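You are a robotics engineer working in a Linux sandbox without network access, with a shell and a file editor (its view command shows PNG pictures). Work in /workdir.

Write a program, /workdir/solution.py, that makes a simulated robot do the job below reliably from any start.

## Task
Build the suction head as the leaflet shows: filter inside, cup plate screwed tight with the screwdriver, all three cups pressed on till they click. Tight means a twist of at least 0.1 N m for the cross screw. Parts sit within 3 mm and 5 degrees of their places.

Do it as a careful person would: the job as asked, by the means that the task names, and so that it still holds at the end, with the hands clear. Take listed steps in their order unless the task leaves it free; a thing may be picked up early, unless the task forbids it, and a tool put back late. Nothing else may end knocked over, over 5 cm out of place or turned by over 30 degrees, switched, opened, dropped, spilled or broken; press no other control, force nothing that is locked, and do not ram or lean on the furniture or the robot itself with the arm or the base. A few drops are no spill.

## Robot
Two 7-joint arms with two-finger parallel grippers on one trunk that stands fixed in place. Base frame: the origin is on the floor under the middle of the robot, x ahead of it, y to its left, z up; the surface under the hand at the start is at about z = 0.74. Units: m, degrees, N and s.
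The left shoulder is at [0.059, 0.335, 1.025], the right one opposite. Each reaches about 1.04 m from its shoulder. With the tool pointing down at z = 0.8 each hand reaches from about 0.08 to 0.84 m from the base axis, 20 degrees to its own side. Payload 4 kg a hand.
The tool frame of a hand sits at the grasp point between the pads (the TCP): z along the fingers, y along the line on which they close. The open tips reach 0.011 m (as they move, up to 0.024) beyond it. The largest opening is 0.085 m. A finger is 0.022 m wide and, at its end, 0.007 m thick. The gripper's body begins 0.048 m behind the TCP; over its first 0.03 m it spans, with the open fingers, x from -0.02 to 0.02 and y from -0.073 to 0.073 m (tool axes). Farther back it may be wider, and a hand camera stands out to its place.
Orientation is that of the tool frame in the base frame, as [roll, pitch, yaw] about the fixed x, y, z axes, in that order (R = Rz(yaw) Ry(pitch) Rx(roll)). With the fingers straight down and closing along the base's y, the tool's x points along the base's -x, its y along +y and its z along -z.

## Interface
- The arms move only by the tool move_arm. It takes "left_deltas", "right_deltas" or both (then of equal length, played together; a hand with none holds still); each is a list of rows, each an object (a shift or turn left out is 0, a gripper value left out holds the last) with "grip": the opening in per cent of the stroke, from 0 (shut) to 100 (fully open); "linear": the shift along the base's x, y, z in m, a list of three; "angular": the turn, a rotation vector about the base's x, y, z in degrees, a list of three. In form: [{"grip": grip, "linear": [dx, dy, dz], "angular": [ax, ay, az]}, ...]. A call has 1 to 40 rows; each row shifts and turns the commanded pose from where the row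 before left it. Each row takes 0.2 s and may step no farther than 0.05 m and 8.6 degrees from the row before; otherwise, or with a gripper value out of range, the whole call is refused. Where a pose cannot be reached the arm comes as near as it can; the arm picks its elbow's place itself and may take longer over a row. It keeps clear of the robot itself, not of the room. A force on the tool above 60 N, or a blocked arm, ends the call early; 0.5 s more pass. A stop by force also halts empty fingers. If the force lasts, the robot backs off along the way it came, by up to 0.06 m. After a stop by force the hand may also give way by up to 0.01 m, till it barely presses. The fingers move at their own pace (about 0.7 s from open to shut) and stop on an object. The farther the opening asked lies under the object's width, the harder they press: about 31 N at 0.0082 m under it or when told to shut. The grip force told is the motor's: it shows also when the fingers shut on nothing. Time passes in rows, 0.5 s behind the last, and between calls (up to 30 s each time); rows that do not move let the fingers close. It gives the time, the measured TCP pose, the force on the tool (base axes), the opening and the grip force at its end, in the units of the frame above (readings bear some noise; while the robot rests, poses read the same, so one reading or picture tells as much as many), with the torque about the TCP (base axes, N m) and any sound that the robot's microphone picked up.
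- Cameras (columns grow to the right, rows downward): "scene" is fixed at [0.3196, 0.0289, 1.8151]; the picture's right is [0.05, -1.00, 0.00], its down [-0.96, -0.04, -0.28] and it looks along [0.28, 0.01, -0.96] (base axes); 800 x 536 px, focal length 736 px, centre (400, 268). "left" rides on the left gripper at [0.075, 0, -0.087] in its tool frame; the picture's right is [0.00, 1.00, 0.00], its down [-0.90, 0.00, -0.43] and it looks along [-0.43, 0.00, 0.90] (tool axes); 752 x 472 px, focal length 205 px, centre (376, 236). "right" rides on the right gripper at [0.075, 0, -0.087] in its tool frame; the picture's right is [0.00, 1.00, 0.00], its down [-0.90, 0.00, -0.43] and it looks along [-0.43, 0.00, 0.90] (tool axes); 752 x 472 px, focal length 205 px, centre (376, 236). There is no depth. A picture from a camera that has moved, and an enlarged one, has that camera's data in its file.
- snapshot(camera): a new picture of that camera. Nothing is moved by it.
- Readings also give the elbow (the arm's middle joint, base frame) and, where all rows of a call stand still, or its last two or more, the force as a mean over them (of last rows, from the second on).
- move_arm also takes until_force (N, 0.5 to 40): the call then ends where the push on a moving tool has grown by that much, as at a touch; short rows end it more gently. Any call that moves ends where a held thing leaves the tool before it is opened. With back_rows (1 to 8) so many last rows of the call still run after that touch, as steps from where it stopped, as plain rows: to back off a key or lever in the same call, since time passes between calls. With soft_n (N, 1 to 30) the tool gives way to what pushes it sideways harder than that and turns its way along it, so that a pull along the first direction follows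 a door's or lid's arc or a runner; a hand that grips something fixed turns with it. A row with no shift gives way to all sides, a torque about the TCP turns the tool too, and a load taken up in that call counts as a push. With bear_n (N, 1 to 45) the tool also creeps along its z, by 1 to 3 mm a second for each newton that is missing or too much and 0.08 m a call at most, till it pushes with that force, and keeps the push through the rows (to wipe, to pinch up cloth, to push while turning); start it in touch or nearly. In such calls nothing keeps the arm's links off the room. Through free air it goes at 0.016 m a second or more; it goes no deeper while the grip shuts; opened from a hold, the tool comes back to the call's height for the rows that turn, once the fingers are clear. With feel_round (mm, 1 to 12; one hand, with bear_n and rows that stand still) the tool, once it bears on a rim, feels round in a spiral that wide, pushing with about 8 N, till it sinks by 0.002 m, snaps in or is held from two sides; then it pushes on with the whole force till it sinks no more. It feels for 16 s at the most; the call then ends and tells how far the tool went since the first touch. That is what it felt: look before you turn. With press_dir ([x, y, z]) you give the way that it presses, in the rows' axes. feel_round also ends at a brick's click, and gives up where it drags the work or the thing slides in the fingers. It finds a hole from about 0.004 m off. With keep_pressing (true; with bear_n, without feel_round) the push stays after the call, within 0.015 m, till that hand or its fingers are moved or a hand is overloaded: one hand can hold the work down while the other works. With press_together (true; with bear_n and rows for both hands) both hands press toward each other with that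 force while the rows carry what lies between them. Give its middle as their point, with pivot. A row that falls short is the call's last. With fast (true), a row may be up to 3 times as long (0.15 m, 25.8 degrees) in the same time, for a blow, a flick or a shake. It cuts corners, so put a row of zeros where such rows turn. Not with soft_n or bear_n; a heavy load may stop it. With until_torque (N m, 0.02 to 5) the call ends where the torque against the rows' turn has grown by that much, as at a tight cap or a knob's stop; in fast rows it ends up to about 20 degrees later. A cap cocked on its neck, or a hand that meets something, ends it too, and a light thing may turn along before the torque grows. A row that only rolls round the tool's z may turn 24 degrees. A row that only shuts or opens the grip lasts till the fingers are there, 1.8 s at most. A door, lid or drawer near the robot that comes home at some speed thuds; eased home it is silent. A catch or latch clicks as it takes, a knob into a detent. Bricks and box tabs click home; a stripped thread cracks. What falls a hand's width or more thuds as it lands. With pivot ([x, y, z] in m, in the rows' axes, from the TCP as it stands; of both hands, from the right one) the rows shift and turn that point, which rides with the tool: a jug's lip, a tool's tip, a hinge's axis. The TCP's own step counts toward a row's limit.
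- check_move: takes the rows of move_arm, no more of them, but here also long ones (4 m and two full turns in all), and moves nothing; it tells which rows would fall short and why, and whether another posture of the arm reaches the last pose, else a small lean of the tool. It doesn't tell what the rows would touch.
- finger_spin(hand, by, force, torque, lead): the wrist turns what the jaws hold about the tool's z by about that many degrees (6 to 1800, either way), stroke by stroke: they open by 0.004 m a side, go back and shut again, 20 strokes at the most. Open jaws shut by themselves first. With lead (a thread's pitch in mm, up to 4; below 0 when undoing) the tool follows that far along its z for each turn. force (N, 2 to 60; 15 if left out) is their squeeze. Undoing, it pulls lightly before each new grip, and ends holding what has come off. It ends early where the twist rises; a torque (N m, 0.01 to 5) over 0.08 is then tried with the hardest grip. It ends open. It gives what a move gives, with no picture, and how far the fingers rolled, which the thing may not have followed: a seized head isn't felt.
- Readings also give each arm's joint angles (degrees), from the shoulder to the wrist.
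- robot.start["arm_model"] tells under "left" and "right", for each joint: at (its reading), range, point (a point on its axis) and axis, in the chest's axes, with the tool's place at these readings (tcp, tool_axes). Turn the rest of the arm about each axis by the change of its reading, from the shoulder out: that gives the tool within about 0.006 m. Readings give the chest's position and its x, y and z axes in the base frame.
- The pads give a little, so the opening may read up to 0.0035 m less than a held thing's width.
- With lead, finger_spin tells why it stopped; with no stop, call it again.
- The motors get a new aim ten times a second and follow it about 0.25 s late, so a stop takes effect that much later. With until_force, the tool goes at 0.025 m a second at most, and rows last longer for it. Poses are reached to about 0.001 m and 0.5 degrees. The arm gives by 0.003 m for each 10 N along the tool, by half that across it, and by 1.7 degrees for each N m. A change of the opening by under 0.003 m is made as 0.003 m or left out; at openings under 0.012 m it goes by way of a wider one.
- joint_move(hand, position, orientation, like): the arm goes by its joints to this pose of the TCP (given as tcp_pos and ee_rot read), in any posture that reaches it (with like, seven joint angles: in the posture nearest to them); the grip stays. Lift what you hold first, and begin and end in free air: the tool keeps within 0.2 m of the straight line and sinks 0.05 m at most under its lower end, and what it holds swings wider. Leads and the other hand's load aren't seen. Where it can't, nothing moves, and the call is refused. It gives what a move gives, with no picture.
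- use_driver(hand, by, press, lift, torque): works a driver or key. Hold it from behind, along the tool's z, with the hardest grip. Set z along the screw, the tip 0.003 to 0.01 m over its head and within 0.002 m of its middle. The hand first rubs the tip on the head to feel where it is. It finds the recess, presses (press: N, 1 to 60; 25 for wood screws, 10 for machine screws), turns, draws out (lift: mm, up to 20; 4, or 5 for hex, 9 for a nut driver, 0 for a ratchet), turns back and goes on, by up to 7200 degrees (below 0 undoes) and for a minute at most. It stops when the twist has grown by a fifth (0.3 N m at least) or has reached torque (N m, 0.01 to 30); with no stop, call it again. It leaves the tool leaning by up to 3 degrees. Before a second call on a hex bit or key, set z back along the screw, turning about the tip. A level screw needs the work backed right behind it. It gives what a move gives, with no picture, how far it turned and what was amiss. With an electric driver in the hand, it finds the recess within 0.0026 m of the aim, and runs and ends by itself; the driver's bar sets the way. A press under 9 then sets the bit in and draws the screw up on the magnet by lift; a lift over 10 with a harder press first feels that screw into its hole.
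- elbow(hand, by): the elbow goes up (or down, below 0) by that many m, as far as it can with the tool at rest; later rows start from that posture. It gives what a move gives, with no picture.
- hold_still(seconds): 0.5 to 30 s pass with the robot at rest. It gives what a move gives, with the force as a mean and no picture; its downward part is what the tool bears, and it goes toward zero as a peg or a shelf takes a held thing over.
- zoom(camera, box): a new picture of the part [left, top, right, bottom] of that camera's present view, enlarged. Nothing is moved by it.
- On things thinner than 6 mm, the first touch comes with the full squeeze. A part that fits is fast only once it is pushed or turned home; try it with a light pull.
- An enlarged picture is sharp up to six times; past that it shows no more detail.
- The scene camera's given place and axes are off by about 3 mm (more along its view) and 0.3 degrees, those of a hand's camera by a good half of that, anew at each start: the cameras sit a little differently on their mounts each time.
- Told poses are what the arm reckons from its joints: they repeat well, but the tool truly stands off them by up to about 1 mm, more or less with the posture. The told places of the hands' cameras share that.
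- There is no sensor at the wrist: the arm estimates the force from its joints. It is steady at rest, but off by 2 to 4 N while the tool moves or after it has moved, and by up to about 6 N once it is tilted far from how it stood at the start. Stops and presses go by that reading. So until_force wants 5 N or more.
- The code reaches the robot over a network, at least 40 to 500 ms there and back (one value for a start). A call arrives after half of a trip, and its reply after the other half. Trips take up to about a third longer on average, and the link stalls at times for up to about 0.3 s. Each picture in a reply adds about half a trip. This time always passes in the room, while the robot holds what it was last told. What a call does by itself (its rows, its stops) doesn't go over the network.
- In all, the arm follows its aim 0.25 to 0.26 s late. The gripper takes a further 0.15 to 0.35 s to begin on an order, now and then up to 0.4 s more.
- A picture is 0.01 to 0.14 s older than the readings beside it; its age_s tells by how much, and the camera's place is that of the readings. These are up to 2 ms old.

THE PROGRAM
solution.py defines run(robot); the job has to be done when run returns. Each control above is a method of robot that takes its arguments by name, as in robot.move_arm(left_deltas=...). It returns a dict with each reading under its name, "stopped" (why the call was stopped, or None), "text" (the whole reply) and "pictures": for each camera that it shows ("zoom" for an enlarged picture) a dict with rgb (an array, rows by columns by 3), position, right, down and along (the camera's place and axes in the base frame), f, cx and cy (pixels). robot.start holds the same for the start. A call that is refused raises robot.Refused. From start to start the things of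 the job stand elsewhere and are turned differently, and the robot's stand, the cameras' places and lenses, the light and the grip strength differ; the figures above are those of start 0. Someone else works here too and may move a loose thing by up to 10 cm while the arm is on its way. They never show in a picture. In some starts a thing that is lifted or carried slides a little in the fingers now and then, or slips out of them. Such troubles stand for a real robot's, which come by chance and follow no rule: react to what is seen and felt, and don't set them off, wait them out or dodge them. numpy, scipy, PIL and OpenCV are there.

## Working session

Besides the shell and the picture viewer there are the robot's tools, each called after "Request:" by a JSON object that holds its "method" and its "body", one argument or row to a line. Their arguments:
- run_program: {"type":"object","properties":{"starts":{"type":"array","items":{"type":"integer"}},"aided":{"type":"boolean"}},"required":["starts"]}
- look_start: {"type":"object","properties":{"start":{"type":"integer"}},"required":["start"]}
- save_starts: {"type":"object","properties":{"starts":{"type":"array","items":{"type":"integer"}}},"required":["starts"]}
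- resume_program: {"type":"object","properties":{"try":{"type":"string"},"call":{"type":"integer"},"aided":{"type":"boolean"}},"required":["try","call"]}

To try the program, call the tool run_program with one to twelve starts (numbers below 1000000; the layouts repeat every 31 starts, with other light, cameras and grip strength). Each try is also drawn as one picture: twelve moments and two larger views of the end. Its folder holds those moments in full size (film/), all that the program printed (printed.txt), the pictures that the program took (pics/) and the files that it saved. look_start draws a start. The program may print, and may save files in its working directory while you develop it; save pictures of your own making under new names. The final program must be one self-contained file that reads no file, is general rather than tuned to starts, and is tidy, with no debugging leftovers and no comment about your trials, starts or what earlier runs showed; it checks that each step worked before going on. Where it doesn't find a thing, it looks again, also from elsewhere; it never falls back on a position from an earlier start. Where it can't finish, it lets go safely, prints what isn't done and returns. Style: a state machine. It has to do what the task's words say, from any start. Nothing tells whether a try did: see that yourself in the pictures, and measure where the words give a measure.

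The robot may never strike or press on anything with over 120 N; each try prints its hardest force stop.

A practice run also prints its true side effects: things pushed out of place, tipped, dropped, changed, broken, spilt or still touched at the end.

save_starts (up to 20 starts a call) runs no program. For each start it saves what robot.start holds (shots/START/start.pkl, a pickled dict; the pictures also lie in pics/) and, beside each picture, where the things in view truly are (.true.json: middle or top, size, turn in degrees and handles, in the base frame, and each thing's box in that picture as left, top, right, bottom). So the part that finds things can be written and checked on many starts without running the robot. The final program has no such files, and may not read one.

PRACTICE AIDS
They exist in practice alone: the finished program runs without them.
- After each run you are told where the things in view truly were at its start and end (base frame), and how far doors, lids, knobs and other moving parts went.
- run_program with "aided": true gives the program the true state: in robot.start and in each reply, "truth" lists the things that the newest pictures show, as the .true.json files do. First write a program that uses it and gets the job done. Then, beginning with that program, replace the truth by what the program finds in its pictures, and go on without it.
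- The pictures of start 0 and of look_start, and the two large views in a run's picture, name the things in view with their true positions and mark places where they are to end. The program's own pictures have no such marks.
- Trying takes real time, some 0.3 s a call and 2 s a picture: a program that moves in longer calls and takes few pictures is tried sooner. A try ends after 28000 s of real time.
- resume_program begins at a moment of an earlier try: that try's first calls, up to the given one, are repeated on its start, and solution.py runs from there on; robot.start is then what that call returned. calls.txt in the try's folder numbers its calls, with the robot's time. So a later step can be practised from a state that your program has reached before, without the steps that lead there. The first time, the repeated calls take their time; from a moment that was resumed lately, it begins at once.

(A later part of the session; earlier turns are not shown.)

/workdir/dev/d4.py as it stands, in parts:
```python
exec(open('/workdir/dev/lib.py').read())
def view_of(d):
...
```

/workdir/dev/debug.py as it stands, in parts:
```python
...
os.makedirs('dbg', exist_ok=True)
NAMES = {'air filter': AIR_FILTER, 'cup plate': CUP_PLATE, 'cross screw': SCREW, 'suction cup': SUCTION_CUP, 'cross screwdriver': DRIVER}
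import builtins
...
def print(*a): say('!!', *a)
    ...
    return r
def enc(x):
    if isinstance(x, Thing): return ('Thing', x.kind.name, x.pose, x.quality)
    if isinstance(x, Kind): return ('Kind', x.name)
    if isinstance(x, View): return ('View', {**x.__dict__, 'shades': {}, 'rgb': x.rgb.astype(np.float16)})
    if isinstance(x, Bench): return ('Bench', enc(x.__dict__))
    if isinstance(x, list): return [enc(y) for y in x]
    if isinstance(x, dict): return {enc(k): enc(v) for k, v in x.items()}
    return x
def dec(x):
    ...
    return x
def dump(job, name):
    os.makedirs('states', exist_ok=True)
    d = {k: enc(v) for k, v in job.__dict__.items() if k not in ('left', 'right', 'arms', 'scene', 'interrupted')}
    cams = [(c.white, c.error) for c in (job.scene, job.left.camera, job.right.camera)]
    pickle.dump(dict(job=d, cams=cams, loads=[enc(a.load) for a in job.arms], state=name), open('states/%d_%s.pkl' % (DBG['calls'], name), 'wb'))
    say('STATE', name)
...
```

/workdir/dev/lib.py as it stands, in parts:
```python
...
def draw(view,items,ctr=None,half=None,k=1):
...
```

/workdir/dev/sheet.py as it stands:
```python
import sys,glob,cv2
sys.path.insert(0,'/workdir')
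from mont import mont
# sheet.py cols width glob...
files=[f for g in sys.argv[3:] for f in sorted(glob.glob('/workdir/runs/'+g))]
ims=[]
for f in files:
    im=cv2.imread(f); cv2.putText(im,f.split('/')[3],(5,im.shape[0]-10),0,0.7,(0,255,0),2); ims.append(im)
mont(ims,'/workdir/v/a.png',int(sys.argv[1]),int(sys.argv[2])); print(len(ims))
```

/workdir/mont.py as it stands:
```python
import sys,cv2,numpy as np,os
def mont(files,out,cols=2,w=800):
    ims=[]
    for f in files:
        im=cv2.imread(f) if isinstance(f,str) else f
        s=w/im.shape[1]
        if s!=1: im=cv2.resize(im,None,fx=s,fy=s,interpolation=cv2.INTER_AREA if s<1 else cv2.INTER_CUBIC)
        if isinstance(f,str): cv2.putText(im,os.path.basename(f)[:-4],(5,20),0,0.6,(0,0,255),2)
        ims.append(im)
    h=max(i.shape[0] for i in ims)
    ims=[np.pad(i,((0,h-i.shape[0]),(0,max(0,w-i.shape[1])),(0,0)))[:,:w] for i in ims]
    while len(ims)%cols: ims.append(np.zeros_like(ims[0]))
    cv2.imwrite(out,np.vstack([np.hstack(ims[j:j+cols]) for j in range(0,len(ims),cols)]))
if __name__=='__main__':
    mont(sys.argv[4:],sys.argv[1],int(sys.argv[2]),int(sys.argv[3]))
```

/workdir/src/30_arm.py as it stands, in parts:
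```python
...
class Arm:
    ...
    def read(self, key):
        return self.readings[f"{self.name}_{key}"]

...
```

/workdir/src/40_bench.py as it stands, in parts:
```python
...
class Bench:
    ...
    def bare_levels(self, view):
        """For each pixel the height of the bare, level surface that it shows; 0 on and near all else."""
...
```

```bash
cd /workdir && grep -h "see(scene) screw " runs/030*/log.txt | awk '{print}' | python3 -c "
import sys,re
good=[];bad=[]
for l in sys.stdin:
    m=re.search(r'q([\d.]+) at \[(.*?)\] tilt (\d+) \| off \[(.*?)\]',l)
    if not m: continue
    off=[float(x) for x in m[4].split()]
    at=[float(x) for x in m[2].split()]
    (good if max(map(abs,off[:2]))<5 else bad).append((float(m[1]),round(at[2],3),int(m[3])))
from collections import Counter
print('good',sorted(good)); print('bad',sorted(Counter(bad).items()))
"; ls runs/030_start9/dbg | grep scene_screw | grep -v driver | grep jpg | head -20; python3 dev/sheet.py 4 1600 '030_start9/dbg/0[0-3]*scene_screw.jpg'
```

```text
good [(0.5, 0.749, 180), (0.5, 0.749, 180), (0.5, 0.749, 180), (0.5, 0.749, 180), (0.5, 0.749, 180), (0.51, 0.744, 78), (0.51, 0.744, 78), (0.51, 0.744, 78), (0.51, 0.744, 78), (0.51, 0.744, 78), (0.51, 0.749, 180), (0.51, 0.749, 180), (0.51, 0.749, 180), (0.51, 0.749, 180), (0.51, 0.749, 180), (0.51, 0.749, 180), (0.52, 0.744, 78), (0.52, 0.744, 78), (0.52, 0.744, 78), (0.52, 0.744, 78), (0.52, 0.744, 78), (0.52, 0.749, 180), (0.52, 0.749, 180), (0.52, 0.749, 180), (0.52, 0.749, 180), (0.52, 0.749, 180), (0.52, 0.749, 180), (0.52, 0.749, 180), (0.53, 0.744, 78), (0.53, 0.744, 78), (0.53, 0.744, 78), (0.53, 0.744, 78), (0.54, 0.744, 78), (0.54, 0.744, 78), (0.54, 0.744, 78), (0.54, 0.744, 78), (0.54, 0.744, 78), (0.54, 0.744, 78), (0.54, 0.749, 180), (0.55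, 0.854, 180), (0.56, 0.744, 78), (0.56, 0.749, 180), (0.57, 0.744, 78), (0.57, 0.749, 180), (0.57, 0.854, 180), (0.57, 0.854, 180), (0.57, 0.854, 180), (0.57, 0.854, 180), (0.57, 0.854, 180), (0.57, 0.854, 180), (0.57, 0.854, 180), (0.58, 0.744, 78), (0.58, 0.749, 180), (0.58, 0.854, 180), (0.58, 0.854, 180), (0.58, 0.854, 180), (0.58, 0.854, 180), (0.58, 0.854, 180), (0.58, 0.854, 180), (0.58, 0.854, 180), (0.58, 0.854, 180), (0.58, 0.854, 180), (0.58, 0.854, 180), (0.59, 0.744, 78), (0.59, 0.744, 78), (0.59, 0.744, 78), (0.59, 0.744, 78), (0.6, 0.744, 78), (0.6, 0.827, 78), (0.62, 0.744, 78)]
bad [((0.08, 0.819, 78), 1), ((0.1, 0.819, 78), 1), ((0.25, 0.744, 78), 1), ((0.26, 0.744, 78), 2), ((0.27, 0.744, 78), 2), ((0.34, 0.819, 78), 1), ((0.41, 0.819, 78), 1), ((0.42, 0.819, 78), 1), ((0.43, 0.752, 78), 2), ((0.44, 0.744, 78), 1), ((0.44, 0.752, 78), 2), ((0.44, 0.824, 180), 1), ((0.45, 0.752, 78), 5), ((0.45, 0.824, 180), 1), ((0.47, 0.752, 78), 2), ((0.48, 0.752, 78), 1), ((0.48, 0.849, 78), 3), ((0.5, 0.849, 78), 4), ((0.51, 0.744, 78), 1), ((0.52, 0.752, 78), 6), ((0.53, 0.752, 78), 7), ((0.53, 0.824, 180), 1), ((0.53, 0.849, 78), 1), ((0.54, 0.752, 78), 3), ((0.55, 0.824, 180), 1), ((0.56, 0.824, 180), 1), ((0.57, 0.824, 180), 1), ((0.6, 0.824, 180), 2), ((0.61, 0.824, 180), 1), ((0.64, 0.824, 180), 1), ((0.66, 0.824, 180), 1)]
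011_scene_screw.jpg
012_scene_screw.jpg
028_scene_screw.jpg
036_scene_screw.jpg
039_scene_screw.jpg
043_scene_screw.jpg
046_scene_screw.jpg
049_scene_screw.jpg
052_scene_screw.jpg
055_scene_screw.jpg
058_scene_screw.jpg
061_scene_screw.jpg
064_scene_screw.jpg
067_scene_screw.jpg
070_scene_screw.jpg
073_scene_screw.jpg
076_scene_screw.jpg
079_scene_screw.jpg
082_scene_screw.jpg
085_scene_screw.jpg
5
```

View /workdir/v/a.png

```text
read_image /workdir/v/a.png failed: ret.returncode=1, ret.stderr=b'convert: the picture is 6400x2144 pixels; each side may be at most 4096\n'
```

```bash
cd /workdir && python3 dev/sheet.py 4 450 '030_start9/dbg/0[0-5]*scene_screw.jpg'
```

```text
11
```

View /workdir/v/a.png

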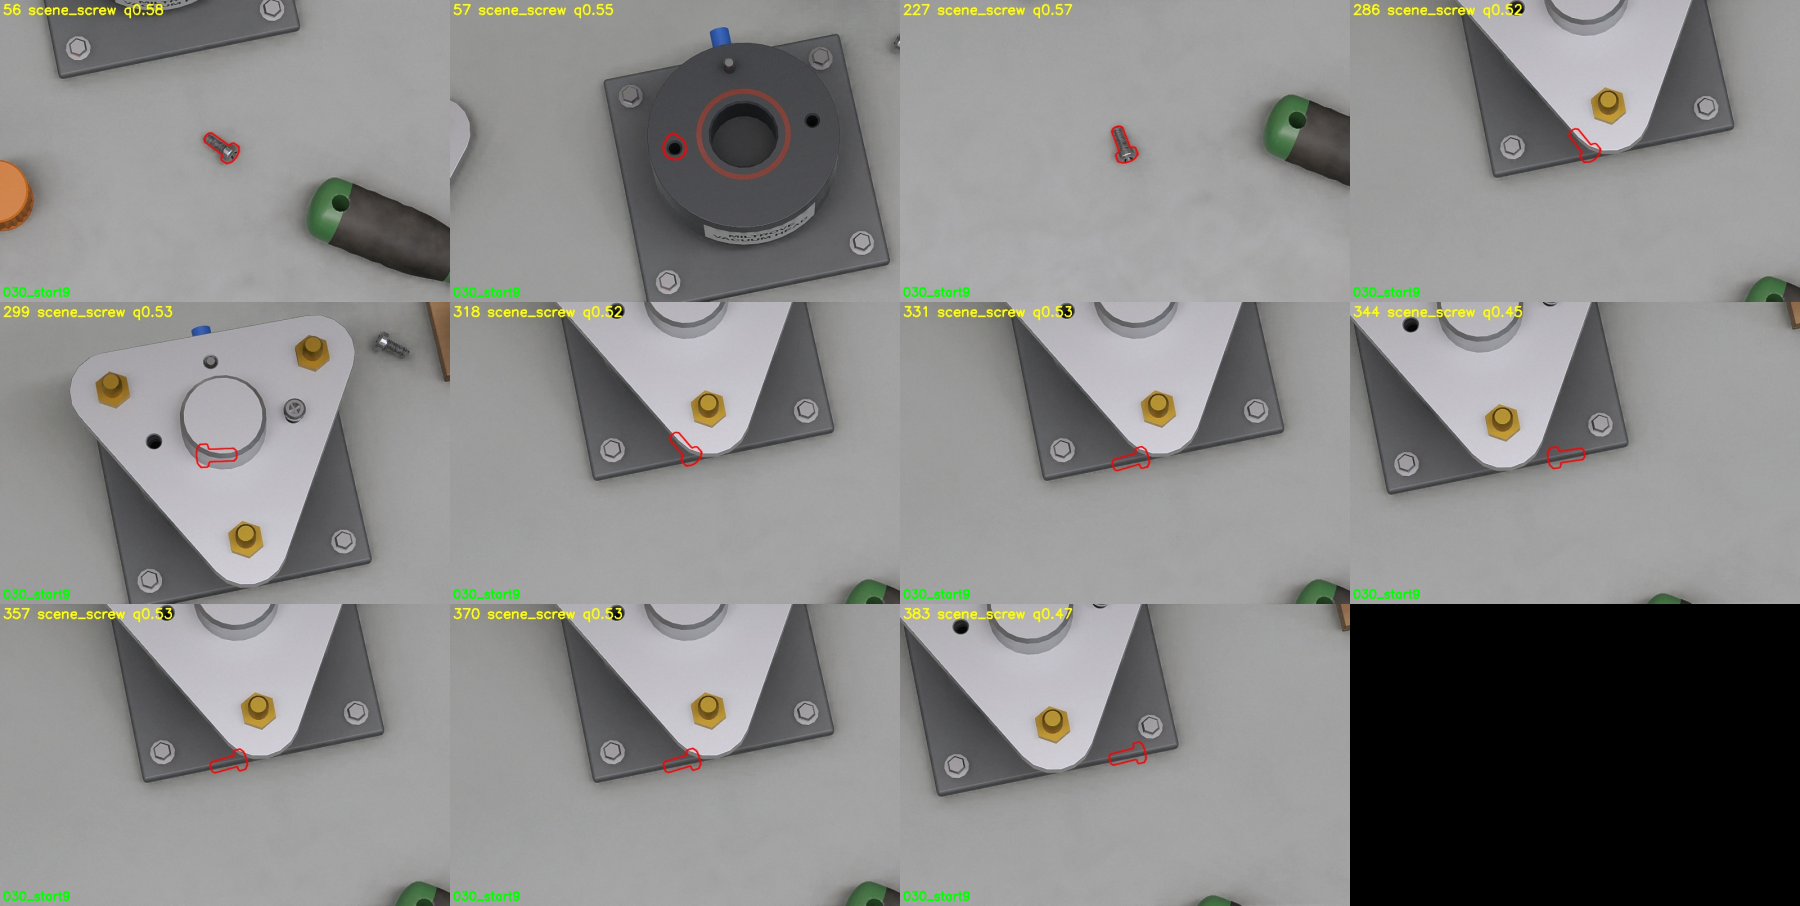

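```bash
cd /workdir && for d in runs/02[3-9]*; do [ -f $d/log.txt ] && grep -H -E "slipped|left the tool|askew" $d/log.txt | sed 's#runs/##; s#/log.txt##' | cut -c1-170; done; echo; for d in runs/030*; do grep -H -B1 -E "slipped" $d/log.txt | python3 -c "
import sys
L=sys.stdin.read().split('\n')
for a,b in zip(L,L[1:]):
    if 'slipped' in b and 'INJECT' not in a: print(b[5:150])
"; done; ls runs | wc -l; ls runs | head -80 | tr '\n' ' '
```

```text
025_start0:[264 296s]    stop: stopped in row 11 (left hand): the held thing left the tool; the commanded pose is now the measured one
025_start0:[264 296s] !! stand_screw: the screw slipped out of the left hand
025_start10:[108 144s]    stop: stopped in row 15 (left hand): the held thing left the tool; the commanded pose is now the measured one
025_start10:[108 144s] !! seat_plate: the plate slipped out of the left hand
025_start10:[209 301s] !! stand_screw: the screw sits askew in the fingers
025_start10:[538 857s]    stop: stopped in row 36 (right hand): the held thing left the tool; the commanded pose is now the measured one
025_start10:[538 857s] !! stand_screw: the screw slipped out of the right hand
025_start10:[574 904s] !! stand_screw: the screw sits askew in the fingers
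029_start0:[312 422s]    stop: stopped in row 8 (right hand): the held thing left the tool; the commanded pose is now the measured one
029_start0:[312 422s] !! take_driver: the screwdriver slipped out of the right hand
029_start1:[312 451s] !! stand_screw: the screw sits askew in the fingers
029_start1:[357 513s] !! stand_screw: the screw sits askew in the fingers
029_start2:[239 333s]    stop: stopped in row 24 (right hand): the held thing left the tool; the commanded pose is now the measured one
029_start2:[239 333s] !! stand_screw: the screw slipped out of the right hand
029_start2:[275 379s]    stop: stopped in row 25 (right hand): the held thing left the tool; the commanded pose is now the measured one
029_start2:[275 379s] !! stand_screw: the screw slipped out of the right hand
029_start5:[147 184s]    stop: stopped in row 11 (left hand): the held thing left the tool; the commanded pose is now the measured one
029_start5:[147 184s] !! seat_plate: the plate slipped out of the left hand
029_start5:[341 469s]    stop: stopped in row 9 (right hand): the held thing left the tool; the commanded pose is now the measured one
029_start5:[341 469s] !! take_driver: the screwdriver slipped out of the right hand
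029_start8:[206 294s]    stop: stopped in row 28 (right hand): the held thing left the tool; the commanded pose is now the measured one
029_start8:[206 294s] !! stand_screw: the screw slipped out of the right hand

030_start13/log.txt:[221 330s] !! clear_round_housing: the cup slipped out of the left hand
030_start13/log.txt:[413 595s] !! stand_screw: the screw slipped out of the left hand
030_start14/log.txt:[177 313s] !! insert_filter: the filter slipped out of the right hand
030_start2/log.txt:[113 147s] !! recover: the filter slipped out of the left hand
030_start5/log.txt:[252 356s] !! clear_round_housing: the cup slipped out of the left hand
030_start5/log.txt:[534 746s] !! take_driver: the screwdriver slipped out of the right hand
030_start8/log.txt:[279 410s] !! stand_screw: the screw slipped out of the right hand
030_start8/log.txt:[432 648s] !! take_driver: the cup slipped out of the right hand
62
003_start0 004_start0 005_start0 006_start0 007_start0 008_start0 009_start0 010_start0 011_start0 012_start0 013_start0 014_start0 015_start0 016_start0 017_start0 018_start0 019_start3 020_start0 020_start1 020_start11 020_start12 020_start15 020_start16 020_start2 020_start20 020_start4 020_start6 020_start7 020_start9 021_start0 021_start1 021_start11 021_start2 022_start0 022_start1 022_start2 022_start3 023_start3 024_start3 025_start0 025_start10 025_start3 025_start8 026_start3 027_start3 028_start3 029_start0 029_start1 029_start2 029_start4 029_start5 029_start6 029_start7 029_start8 030_start11 030_start13 030_start14 030_start2 030_start5 030_start6 030_start8 030_start9 
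```

```bash
cd /workdir && cat > dev/slips.py <<'P'
import glob,re,sys,numpy as np
for d in sorted(glob.glob('/workdir/runs/0[2-9]*')):
    try: M=open(d+'/moves.txt').read().split('\n'); L=open(d+'/log.txt').read()
    except: continue
    h=re.search(r'housing \[(.*?)\]',L); 
    if not h: continue
    h=np.array(h[1].split(),float)
    def pos(l): return np.array(eval(re.findall(r'\[[-\d., e]+\]',l)[0]))
    for i,l in enumerate(M):
        if 'left the tool' in l or 'held thing' in l:
            n=int(l.split()[0]); hand=l.split()[2]
            if re.search(r'\[%d \d+s\] !! INJECT'%n,L) or re.search(r'\[%d \d+s\] !! INJECT'%(n-1),L): continue
            j=i
            while j>0 and not ("'grip': 0.0" in M[j] and M[j].split()[2]==hand): j-=1
            what=re.search(r'\[%d \d+s\] !! \w+: the (\w+) slipped'%n,L)
            print(d[14:],n,what and what[1],'calls since grip',i-j,'rows',l.split()[3],re.search(r'row \d+',l)[0],'from pickup',(pos(l)-pos(M[j])).round(3),'to housing',(pos(l)-h).round(3))
P
python3 dev/slips.py
```

```text
022_start0 223 screw calls since grip 2 rows 40 row 32 from pickup [-0.212  0.078  0.109] to housing [-0.149 -0.017  0.058]
022_start1 464 screwdriver calls since grip 4 rows 12 row 7 from pickup [ 0.043 -0.013 -0.059] to housing [-0.18  -0.167  0.005]
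022_start2 144 screw calls since grip 2 rows 27 row 4 from pickup [ 0.001 -0.001  0.083] to housing [ 0.055 -0.358  0.033]
022_start2 374 screw calls since grip 2 rows 29 row 7 from pickup [0.003 0.    0.13 ] to housing [-0.214 -0.008  0.082]
025_start0 264 screw calls since grip 2 rows 40 row 11 from pickup [-0.018  0.023  0.13 ] to housing [ 0.101 -0.096  0.082]
025_start10 108 plate calls since grip 2 rows 23 row 15 from pickup [ 0.041 -0.132  0.1  ] to housing [-0.036  0.116  0.058]
025_start10 538 screw calls since grip 2 rows 40 row 36 from pickup [-0.286  0.259  0.049] to housing [-0.15  -0.02   0.002]
029_start0 312 screwdriver calls since grip 2 rows 13 row 8 from pickup [-0.064  0.064  0.067] to housing [-0.111 -0.168  0.023]
029_start2 239 screw calls since grip 2 rows 27 row 24 from pickup [-0.214  0.439  0.063] to housing [-0.164  0.078  0.013]
029_start2 275 screw calls since grip 2 rows 30 row 25 from pickup [-0.098  0.018  0.108] to housing [-0.188  0.047  0.06 ]
029_start5 147 plate calls since grip 2 rows 18 row 11 from pickup [-0.047 -0.164  0.09 ] to housing [0.05  0.176 0.048]
029_start5 341 screwdriver calls since grip 2 rows 12 row 9 from pickup [ 0.018 -0.005  0.082] to housing [-0.188 -0.199  0.038]
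029_start8 206 screw calls since grip 2 rows 28 row 28 from pickup [-0.291  0.135  0.022] to housing [-0.164  0.126 -0.027]
030_start14 177 filter calls since grip 2 rows 26 row 23 from pickup [0.218 0.016 0.091] to housing [-0.039 -0.005  0.067]
030_start2 110 None calls since grip 3 rows 37 row 16 from pickup [-0.116 -0.097  0.076] to housing [-0.097  0.145  0.031]
030_start5 534 screwdriver calls since grip 1 rows 5 row 5 from pickup [ 0.   -0.    0.02] to housing [-0.124 -0.22  -0.024]
030_start8 606 None calls since grip 0 rows 1 row 1 from pickup [0. 0. 0.] to housing [ 0.145 -0.287 -0.035]
```

```bash
cd /workdir && for s in 11 14; do grep -E "see|INJECT|slipped|cannot|no " runs/030_start$s/log.txt | grep -E "filter|plate" | cut -c1-150 | awk '!s[substr($0,index($0,"]"),40)]++' | head -24; echo; done; grep -h -E "see\(" runs/029*/log.txt | sed -E 's/.*see\((\w+)\) (\w+) q([0-9.]+).*/\1 \2 \3/' | sort | awk '{k=$1" "$2; a[k]=a[k]" "$3} END{for(k in a) print k, a[k]}' | cut -c1-420
```

```text
[52 62s]   see(scene) filter q0.81 at [0.5117 0.0428 0.759 ] tilt 0 | off [0.7 0.8 0. ] tilt 0 yaw -17.0
[53 62s]   see(scene) plate q0.75 at [0.587  0.3328 0.755 ] tilt 0 yaw -112.0 | off [ 2.  -0.2  0. ] tilt 0 yaw -112.0
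[64 77s]   see(hand) filter q0.66 at [0.5114 0.0418 0.759 ] tilt 0 | off [ 0.4 -0.2  0. ] tilt 0 yaw -17.0
[81 104s] !! INJECT filter [0.5998 0.0906 0.8965] yaw 60 lean 0@-31
[82 106s] !! insert_filter: the filter slipped out of the left hand
[90 114s]   see(scene) filter q0.54 at [0.6013 0.0974 0.831 ] tilt 90 | off [-0.7  0.4  4. ] tilt 50 yaw -17.0
[95 123s]   see(hand) filter q0.28 at [0.6009 0.0985 0.831 ] tilt 90 | off [-1.1  1.5  4. ] tilt 50 yaw -17.0
[107 139s]   see(hand) filter q0.34 at [0.6027 0.0985 0.831 ] tilt 90 | off [0.7 1.5 4. ] tilt 50 yaw -17.0
[119 154s]   see(hand) filter q0.33 at [0.6027 0.0986 0.831 ] tilt 90 | off [0.7 1.6 4. ] tilt 50 yaw -17.0
[131 170s]   see(hand) filter q0.29 at [0.6012 0.0992 0.831 ] tilt 90 | off [-0.8  2.2  4. ] tilt 50 yaw -17.0
[143 185s]   see(hand) filter q0.27 at [0.601  0.0984 0.831 ] tilt 90 | off [-1.   1.4  4. ] tilt 50 yaw -17.0
[155 201s]   see(hand) filter q0.27 at [0.6014 0.0991 0.831 ] tilt 90 | off [-0.6  2.1  4. ] tilt 50 yaw -17.0
[167 216s]   see(hand) filter q0.28 at [0.6042 0.0915 0.831 ] tilt 90 | off [ 2.2 -5.5  4. ] tilt 50 yaw -17.0
[179 232s]   see(hand) filter q0.27 at [0.6012 0.099  0.831 ] tilt 90 | off [-0.8  2.   4. ] tilt 50 yaw -17.0
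[203 265s]   see(hand) filter q0.28 at [0.6039 0.0915 0.831 ] tilt 90 | off [ 1.9 -5.5  4. ] tilt 50 yaw -17.0
[227 296s]   see(hand) filter q0.29 at [0.6038 0.0915 0.831 ] tilt 90 | off [ 1.8 -5.5  4. ] tilt 50 yaw -17.0
[239 312s]   see(hand) filter q0.28 at [0.6037 0.0912 0.831 ] tilt 90 | off [ 1.7 -5.8  4. ] tilt 50 yaw -17.0
[287 377s]   see(hand) filter q0.33 at [0.6024 0.0986 0.831 ] tilt 90 | off [0.4 1.6 4. ] tilt 50 yaw -17.0
[311 410s]   see(hand) filter q0.27 at [0.6009 0.0989 0.831 ] tilt 90 | off [-1.1  1.9  4. ] tilt 50 yaw -17.0
[335 443s]   see(hand) filter q0.27 at [0.6008 0.0988 0.831 ] tilt 90 | off [-1.2  1.8  4. ] tilt 50 yaw -17.0

[52 84s]   see(scene) filter q0.77 at [0.709  0.2521 0.759 ] tilt 0 | off [-1.   1.1  0. ] tilt 0 yaw 130.0
[53 84s]   see(scene) plate q0.76 at [0.5174 0.4439 0.755 ] tilt 0 yaw 173.1 | off [-1.6 -0.1  0. ] tilt 0 yaw 173.0
[62 102s]   see(hand) filter q0.70 at [0.7095 0.2517 0.759 ] tilt 0 | off [-0.5  0.7  0. ] tilt 0 yaw 130.0
[79 132s] !! INJECT filter [0.7093 0.252  0.901 ] yaw 90 lean 0@-135
[80 134s] !! insert_filter: the filter slipped out of the left hand
[88 142s]   see(scene) filter q0.75 at [0.6753 0.2783 0.756 ] tilt 90 | off [-0.7  0.3  0. ] tilt 90 yaw 52.0
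[93 153s]   see(hand) filter q0.57 at [0.6751 0.2783 0.756 ] tilt 90 | off [-0.9  0.3  0. ] tilt 90 yaw 52.0
[120 207s]   see(scene) filter q0.76 at [0.3421 0.0791 0.756 ] tilt 90 | off [ 0.1 -0.9  0. ] tilt 90 yaw 45.0
[125 218s]   see(hand) filter q0.68 at [0.3423 0.0791 0.756 ] tilt 90 | off [ 0.3 -0.9  0. ] tilt 90 yaw 45.0
[140 244s] !! insert_filter: the filter cannot be brought to its place as it is held
[155 269s]   see(scene) filter q0.82 at [0.3393 0.1206 0.759 ] tilt 0 | off [-0.7 -0.4  0. ] tilt 0 yaw 141.0
[160 281s]   see(hand) filter q0.74 at [0.3392 0.1214 0.759 ] tilt 0 | off [-0.8  0.4  0. ] tilt 0 yaw 141.0
[185 322s]   see(scene) filter q0.74 at [0.5075 0.1306 0.756 ] tilt 90 | off [-0.5 -0.4  0. ] tilt 90 yaw 100.0
[190 334s]   see(hand) filter q0.54 at [0.5055 0.1317 0.756 ] tilt 90 | off [-2.5  0.7  0. ] tilt 90 yaw 100.0
[194 339s]   see(hand) filter q0.55 at [0.5059 0.1317 0.756 ] tilt 90 | off [-2.1  0.7  0. ] tilt 90 yaw 100.0
[217 385s]   see(scene) filter q0.77 at [0.3397 0.0799 0.756 ] tilt 90 | off [-0.3 -1.1  0. ] tilt 90 yaw -106.0
[222 395s]   see(hand) filter q0.67 at [0.3403 0.0812 0.756 ] tilt 90 | off [0.3 0.2 0. ] tilt 90 yaw -106.0
[226 402s]   see(hand) filter q0.71 at [0.3408 0.0807 0.756 ] tilt 90 | off [ 0.8 -0.3  0. ] tilt 90 yaw -106.0
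[230 409s]   see(hand) filter q0.68 at [0.3403 0.0811 0.756 ] tilt 90 | off [0.3 0.1 0. ] tilt 90 yaw -106.0
[263 466s]   see(scene) filter q0.82 at [0.3398 0.1179 0.759 ] tilt 0
[268 477s]   see(hand) filter q0.68 at [0.3398 0.1195 0.759 ] tilt 0
[305 546s]   see(hand) plate q0.77 at [0.5182 0.4441 0.755 ] tilt 0 yaw 173.1
[322 581s] !! INJECT plate [0.5997 0.1413 0.8844] yaw -129 lean 0@-84
[323 583s] !! seat_plate: the plate slipped out of the left hand

hand screwdriver  0.52 0.56 0.57 0.61 0.61 0.63
hand plate  0.05 0.13 0.15 0.67 0.70 0.71 0.72 0.72 0.74 0.74 0.75 0.81
hand cup  0.20 0.20 0.20 0.21 0.21 0.22 0.22 0.23 0.23 0.24 0.26 0.26 0.26 0.26 0.27 0.27 0.27 0.28 0.28 0.28 0.28 0.29 0.29 0.30 0.30 0.32 0.32 0.37 0.46 0.53 0.53 0.53 0.53 0.54 0.54 0.54 0.54 0.55 0.56 0.60 0.61 0.62 0.62 0.63 0.64 0.66 0.66 0.66 0.66 0.66 0.66 0.66 0.67 0.67 0.67 0.67 0.67 0.67 0.67 0.67 0.67 0.68 0.68 0.68 0.68 0.68 0.68 0.68 0.68 0.68 0.68 0.69 0.69 0.69 0.69 0.71 0.71 0.72 0.72 0.73 0.73 0.75 
scene filter  0.69 0.70 0.74 0.76 0.77 0.77 0.78 0.78 0.78
scene cup  0.69 0.72 0.73 0.74 0.74 0.74 0.74 0.74 0.74 0.74 0.74 0.74 0.74 0.74 0.74 0.74 0.74 0.74 0.74 0.74 0.75 0.75 0.75 0.75 0.76 0.76 0.76 0.76 0.76 0.77 0.77 0.77 0.77 0.77 0.77 0.77 0.77 0.77 0.77 0.77 0.77 0.78 0.78 0.78 0.78 0.78 0.79 0.80 0.80 0.81 0.81 0.81 0.81 0.82
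hand screw  0.03 0.04 0.04 0.04 0.05 0.05 0.05 0.05 0.06 0.07 0.08 0.23 0.23 0.23 0.23 0.23 0.23 0.23 0.23 0.23 0.23 0.23 0.23 0.24 0.24 0.24 0.24 0.24 0.24 0.24 0.24 0.24 0.24 0.24 0.24 0.24 0.24 0.24 0.24 0.24 0.24 0.24 0.24 0.24 0.24 0.24 0.24 0.24 0.24 0.24 0.24 0.25 0.25 0.25 0.25 0.25 0.25 0.25 0.25 0.25 0.25 0.25 0.25 0.25 0.25 0.25 0.25 0.26 0.26 0.26 0.26 0.26 0.26 0.27 0.27 0.27 0.27 0.28 0.28 0.29 0.29 0.2
scene screw  0.12 0.15 0.15 0.15 0.15 0.16 0.17 0.17 0.17 0.18 0.18 0.20 0.22 0.22 0.23 0.23 0.23 0.23 0.23 0.24 0.24 0.24 0.24 0.24 0.24 0.24 0.24 0.25 0.25 0.25 0.25 0.25 0.25 0.25 0.25 0.25 0.25 0.25 0.25 0.25 0.26 0.27 0.27 0.27 0.27 0.27 0.27 0.27 0.27 0.27 0.27 0.28 0.28 0.28 0.29 0.29 0.29 0.29 0.29 0.29 0.29 0.29 0.29 0.29 0.30 0.31 0.31 0.31 0.31 0.31 0.31 0.31 0.32 0.32 0.32 0.32 0.33 0.33 0.33 0.34 0.34 0.
hand filter  0.02 0.59 0.65 0.66 0.70 0.70 0.73 0.74 0.76
scene plate  0.71 0.71 0.71 0.72 0.72 0.73 0.73 0.73 0.74 0.76 0.76 0.76
scene screwdriver  0.48 0.57 0.59 0.60 0.60 0.61 0.62 0.62 0.63 0.63 0.65 0.65 0.65
```

```bash
cd /workdir && cat > dev/d5.py <<'P'
exec(open('/workdir/dev/lib.py').read())
src=open('/workdir/dev/debug.py').read()
exec(src[src.index('def enc(x)'):src.index('def dump(')])
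def load(f):
    d=pickle.load(open(f,'rb')); v=dec(('View',d['view'])); g,b,before=d['extra']
    return v,g,dec(b),dec(before),[u for u in d['truth'] if u['name']=='cross screw'],d
P
cat > /tmp/a.py <<'P'
exec(open('/workdir/dev/d5.py').read())
ims=[]
fs=['030_start9/dbg/012','030_start9/dbg/036','030_start9/dbg/039','030_start9/dbg/049']
for s in (5,6,8,13):
    L=[l for l in open('/workdir/runs/030_start%d/log.txt'%s) if 'see(' in l]
    F=sorted(glob.glob('/workdir/runs/030_start%d/dbg/*scene_screw.pkl'%s))
    fs+=[F[1][14:-16],F[-1][14:-16]]
for f in fs:
    v,g,b,before,tr,d=load(glob.glob('/workdir/runs/'+f+'*pkl')[0])
    im=draw(v,d['items']); lv=b.bare_levels(v)
    im[lv==0,1]=(im[lv==0,1]*0.7).astype(np.uint8)
    cv2.putText(im,f+d['tag'][-5:],(5,25),0,0.8,(0,255,255),2); ims.append(im)
mont(ims,'/workdir/v/a.png',4,480)
P
python3 /tmp/a.py
```

```text
(no output)
```

View /workdir/v/a.png

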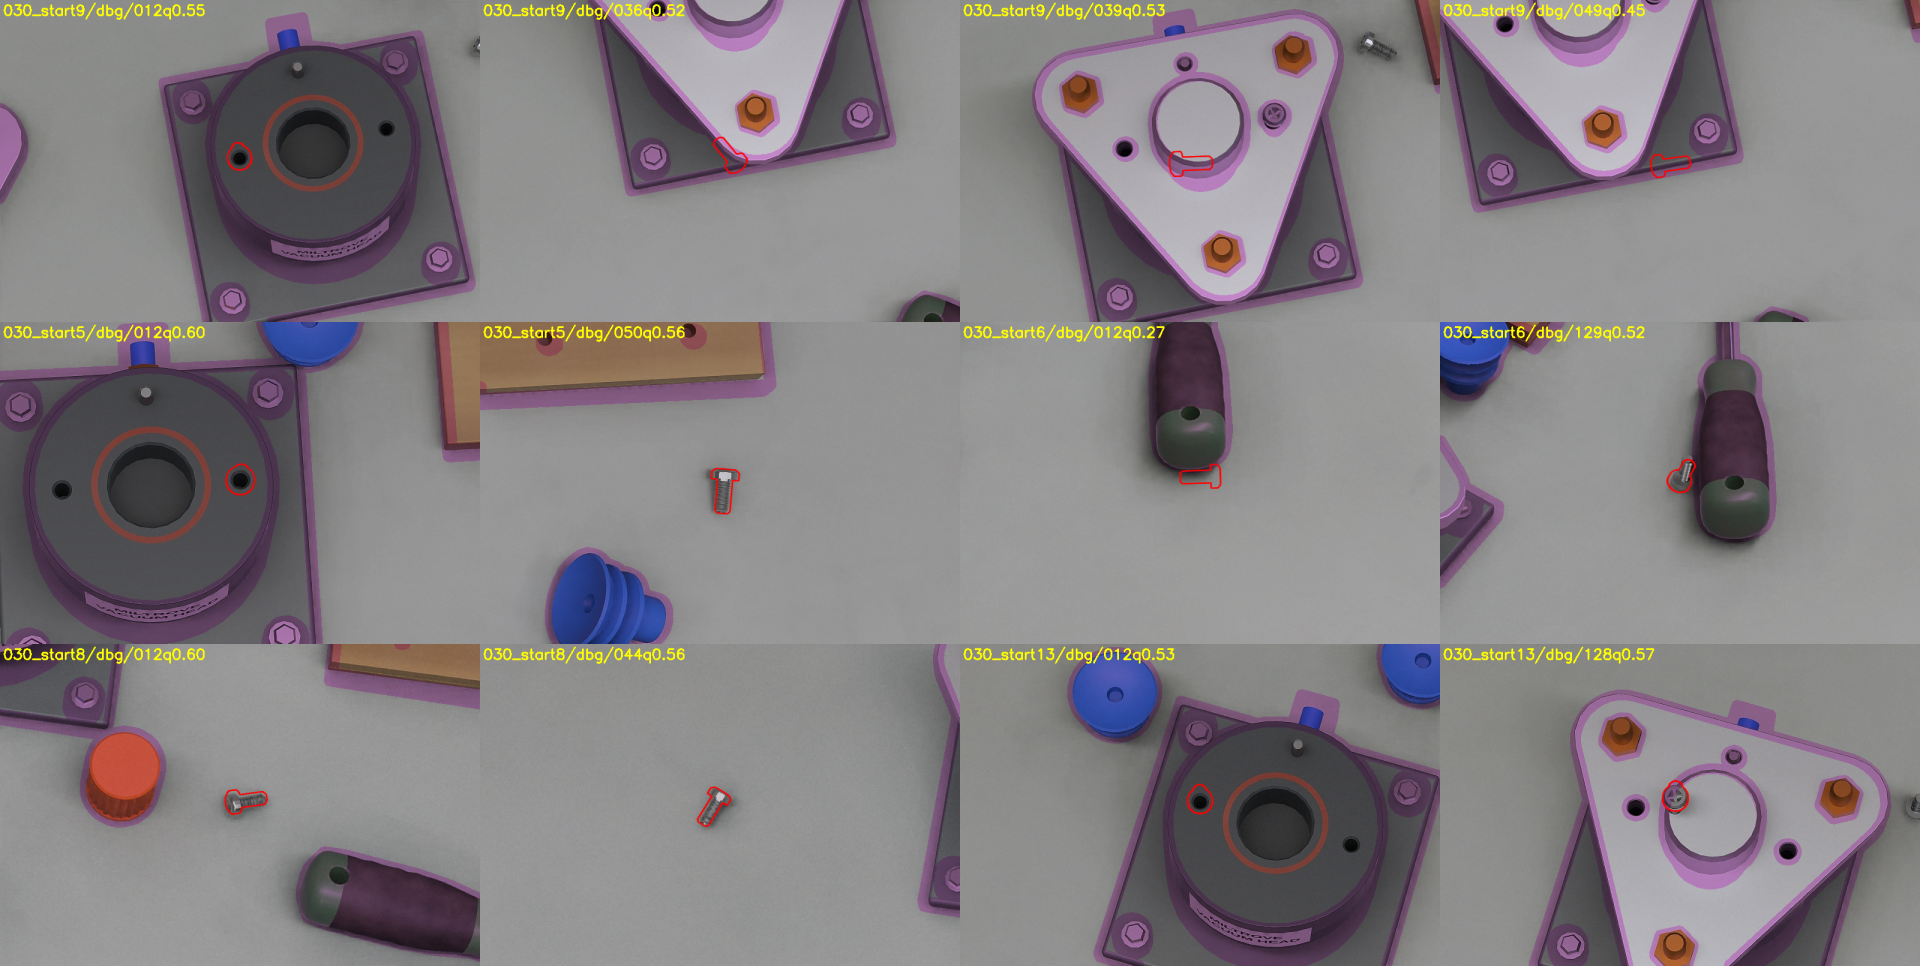

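```bash
cd /workdir && ls runs/030_start9/pics | head -70 | tr '\n' ' '; cat runs/030_start9/pics/$(ls runs/030_start9/pics | grep json | sed -n 30p); echo; sed -n 50,60p runs/030_start9/calls.txt | cut -c1-200; ls runs/030_start9/states | head; du -sh runs; df -h /workdir | tail -1
```

```text
000_left.json 000_left.png 000_right.json 000_right.png 000_scene.json 000_scene.png 001_left.json 001_left.png 002_right.json 002_right.png 003_scene.json 003_scene.png 009_zoom.json 009_zoom.png 012_zoom.json 012_zoom.png 016_zoom.json 016_zoom.png 021_scene.json 021_scene.png 027_zoom.json 027_zoom.png 030_zoom.json 030_zoom.png 034_zoom.json 034_zoom.png 039_scene.json 039_scene.png 040_zoom.json 040_zoom.png 041_scene.json 041_scene.png 042_zoom.json 042_zoom.png 047_zoom.json 047_zoom.png 052_zoom.json 052_zoom.png 056_zoom.json 056_zoom.png 057_scene.json 057_scene.png 058_zoom.json 058_zoom.png 059_zoom.json 059_zoom.png 060_zoom.json 060_zoom.png 061_zoom.json 061_zoom.png 062_zoom.json 062_zoom.png 063_zoom.json 063_zoom.png 064_zoom.json 064_zoom.png 065_zoom.json 065_zoom.png 066_zoom.json 066_zoom.png 073_zoom.json 073_zoom.png 101_scene.json 101_scene.png 102_zoom.json 102_zoom.png 103_scene.json 103_scene.png 104_zoom.json 104_zoom.png {"position": [0.3309, 0.0794, 1.7412], "right": [-0.202, -0.9794, 0.0], "down": [-0.9597, 0.198, -0.1994], "along": [0.1952, -0.0403, -0.9799], "f": 3433.0, "cx": 580.5, "cy": 526.4, "age_s": 0.053}
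50 53.5 s zoom
51 53.9 s zoom
52 54.2 s zoom
53 54.6 s zoom
54 55.6 s zoom
55 56.0 s zoom
56 56.1 s zoom
57 56.5 s zoom
58 59.1 s move_arm
59 59.3 s check_move
60 63.8 s move_arm
138_insert_filter.pkl
141_clear_round_housing.pkl
142_seat_plate.pkl
178_seat_plate.pkl
181_stand_screw.pkl
218_stand_screw.pkl
264_stand_screw.pkl
277_stand_screw.pkl
290_stand_screw.pkl
309_stand_screw.pkl
8.8G	runs
/dev/vda        252G   11G   71G  14% /
```

```bash
cd /workdir && grep -h "filter q" runs/030*/log.txt | grep "| off" | sed -E 's/.*(see\(\w+\)|load) filter.* tilt ([0-9]+) \|.*tilt ([0-9]+).*/\1 \2 \3/' | sort | uniq -c; cat > /tmp/a.py <<'P'
exec(open('/workdir/dev/d5.py').read())
ims=[]
for f in sorted(glob.glob('/workdir/runs/030_start*/dbg/*_filter.pkl')):
    d=pickle.load(open(f,'rb')); v=dec(('View',d['view']))
    tr=[u for u in d['truth'] if u['name']=='air filter']
    if 'scene' in f or not tr or 'start11' in f and len(ims)>2: continue
    if tr[0]['tilt']<10 and 'load' not in f: continue
    im=draw(v,[],np.array(tr[0]['centre']),0.04,400); cv2.putText(im,f[18:-4].replace('/dbg/',' ')+' %d'%tr[0]['tilt'],(5,25),0,0.6,(0,255,255),2); ims.append(im)
print(len(ims)); mont(ims[:32],'/workdir/v/a.png',8,240)
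P
python3 /tmp/a.py; python3 -c "
import json;print([u for u in json.load(open('/workdir/start0/pics/000_scene.true.json'))] )" 2>/dev/null | cut -c1-600; ls shots | head -3
```

```text
      2 load 0 0
      2 load 1 0
      2 load 1 180
     12 see(hand) 0 0
      1 see(hand) 0 180
     23 see(hand) 90 50
      2 see(hand) 90 89
     12 see(hand) 90 90
     12 see(scene) 0 0
      1 see(scene) 0 180
     23 see(scene) 90 50
      1 see(scene) 90 89
      7 see(scene) 90 90
24
0
1
10
```

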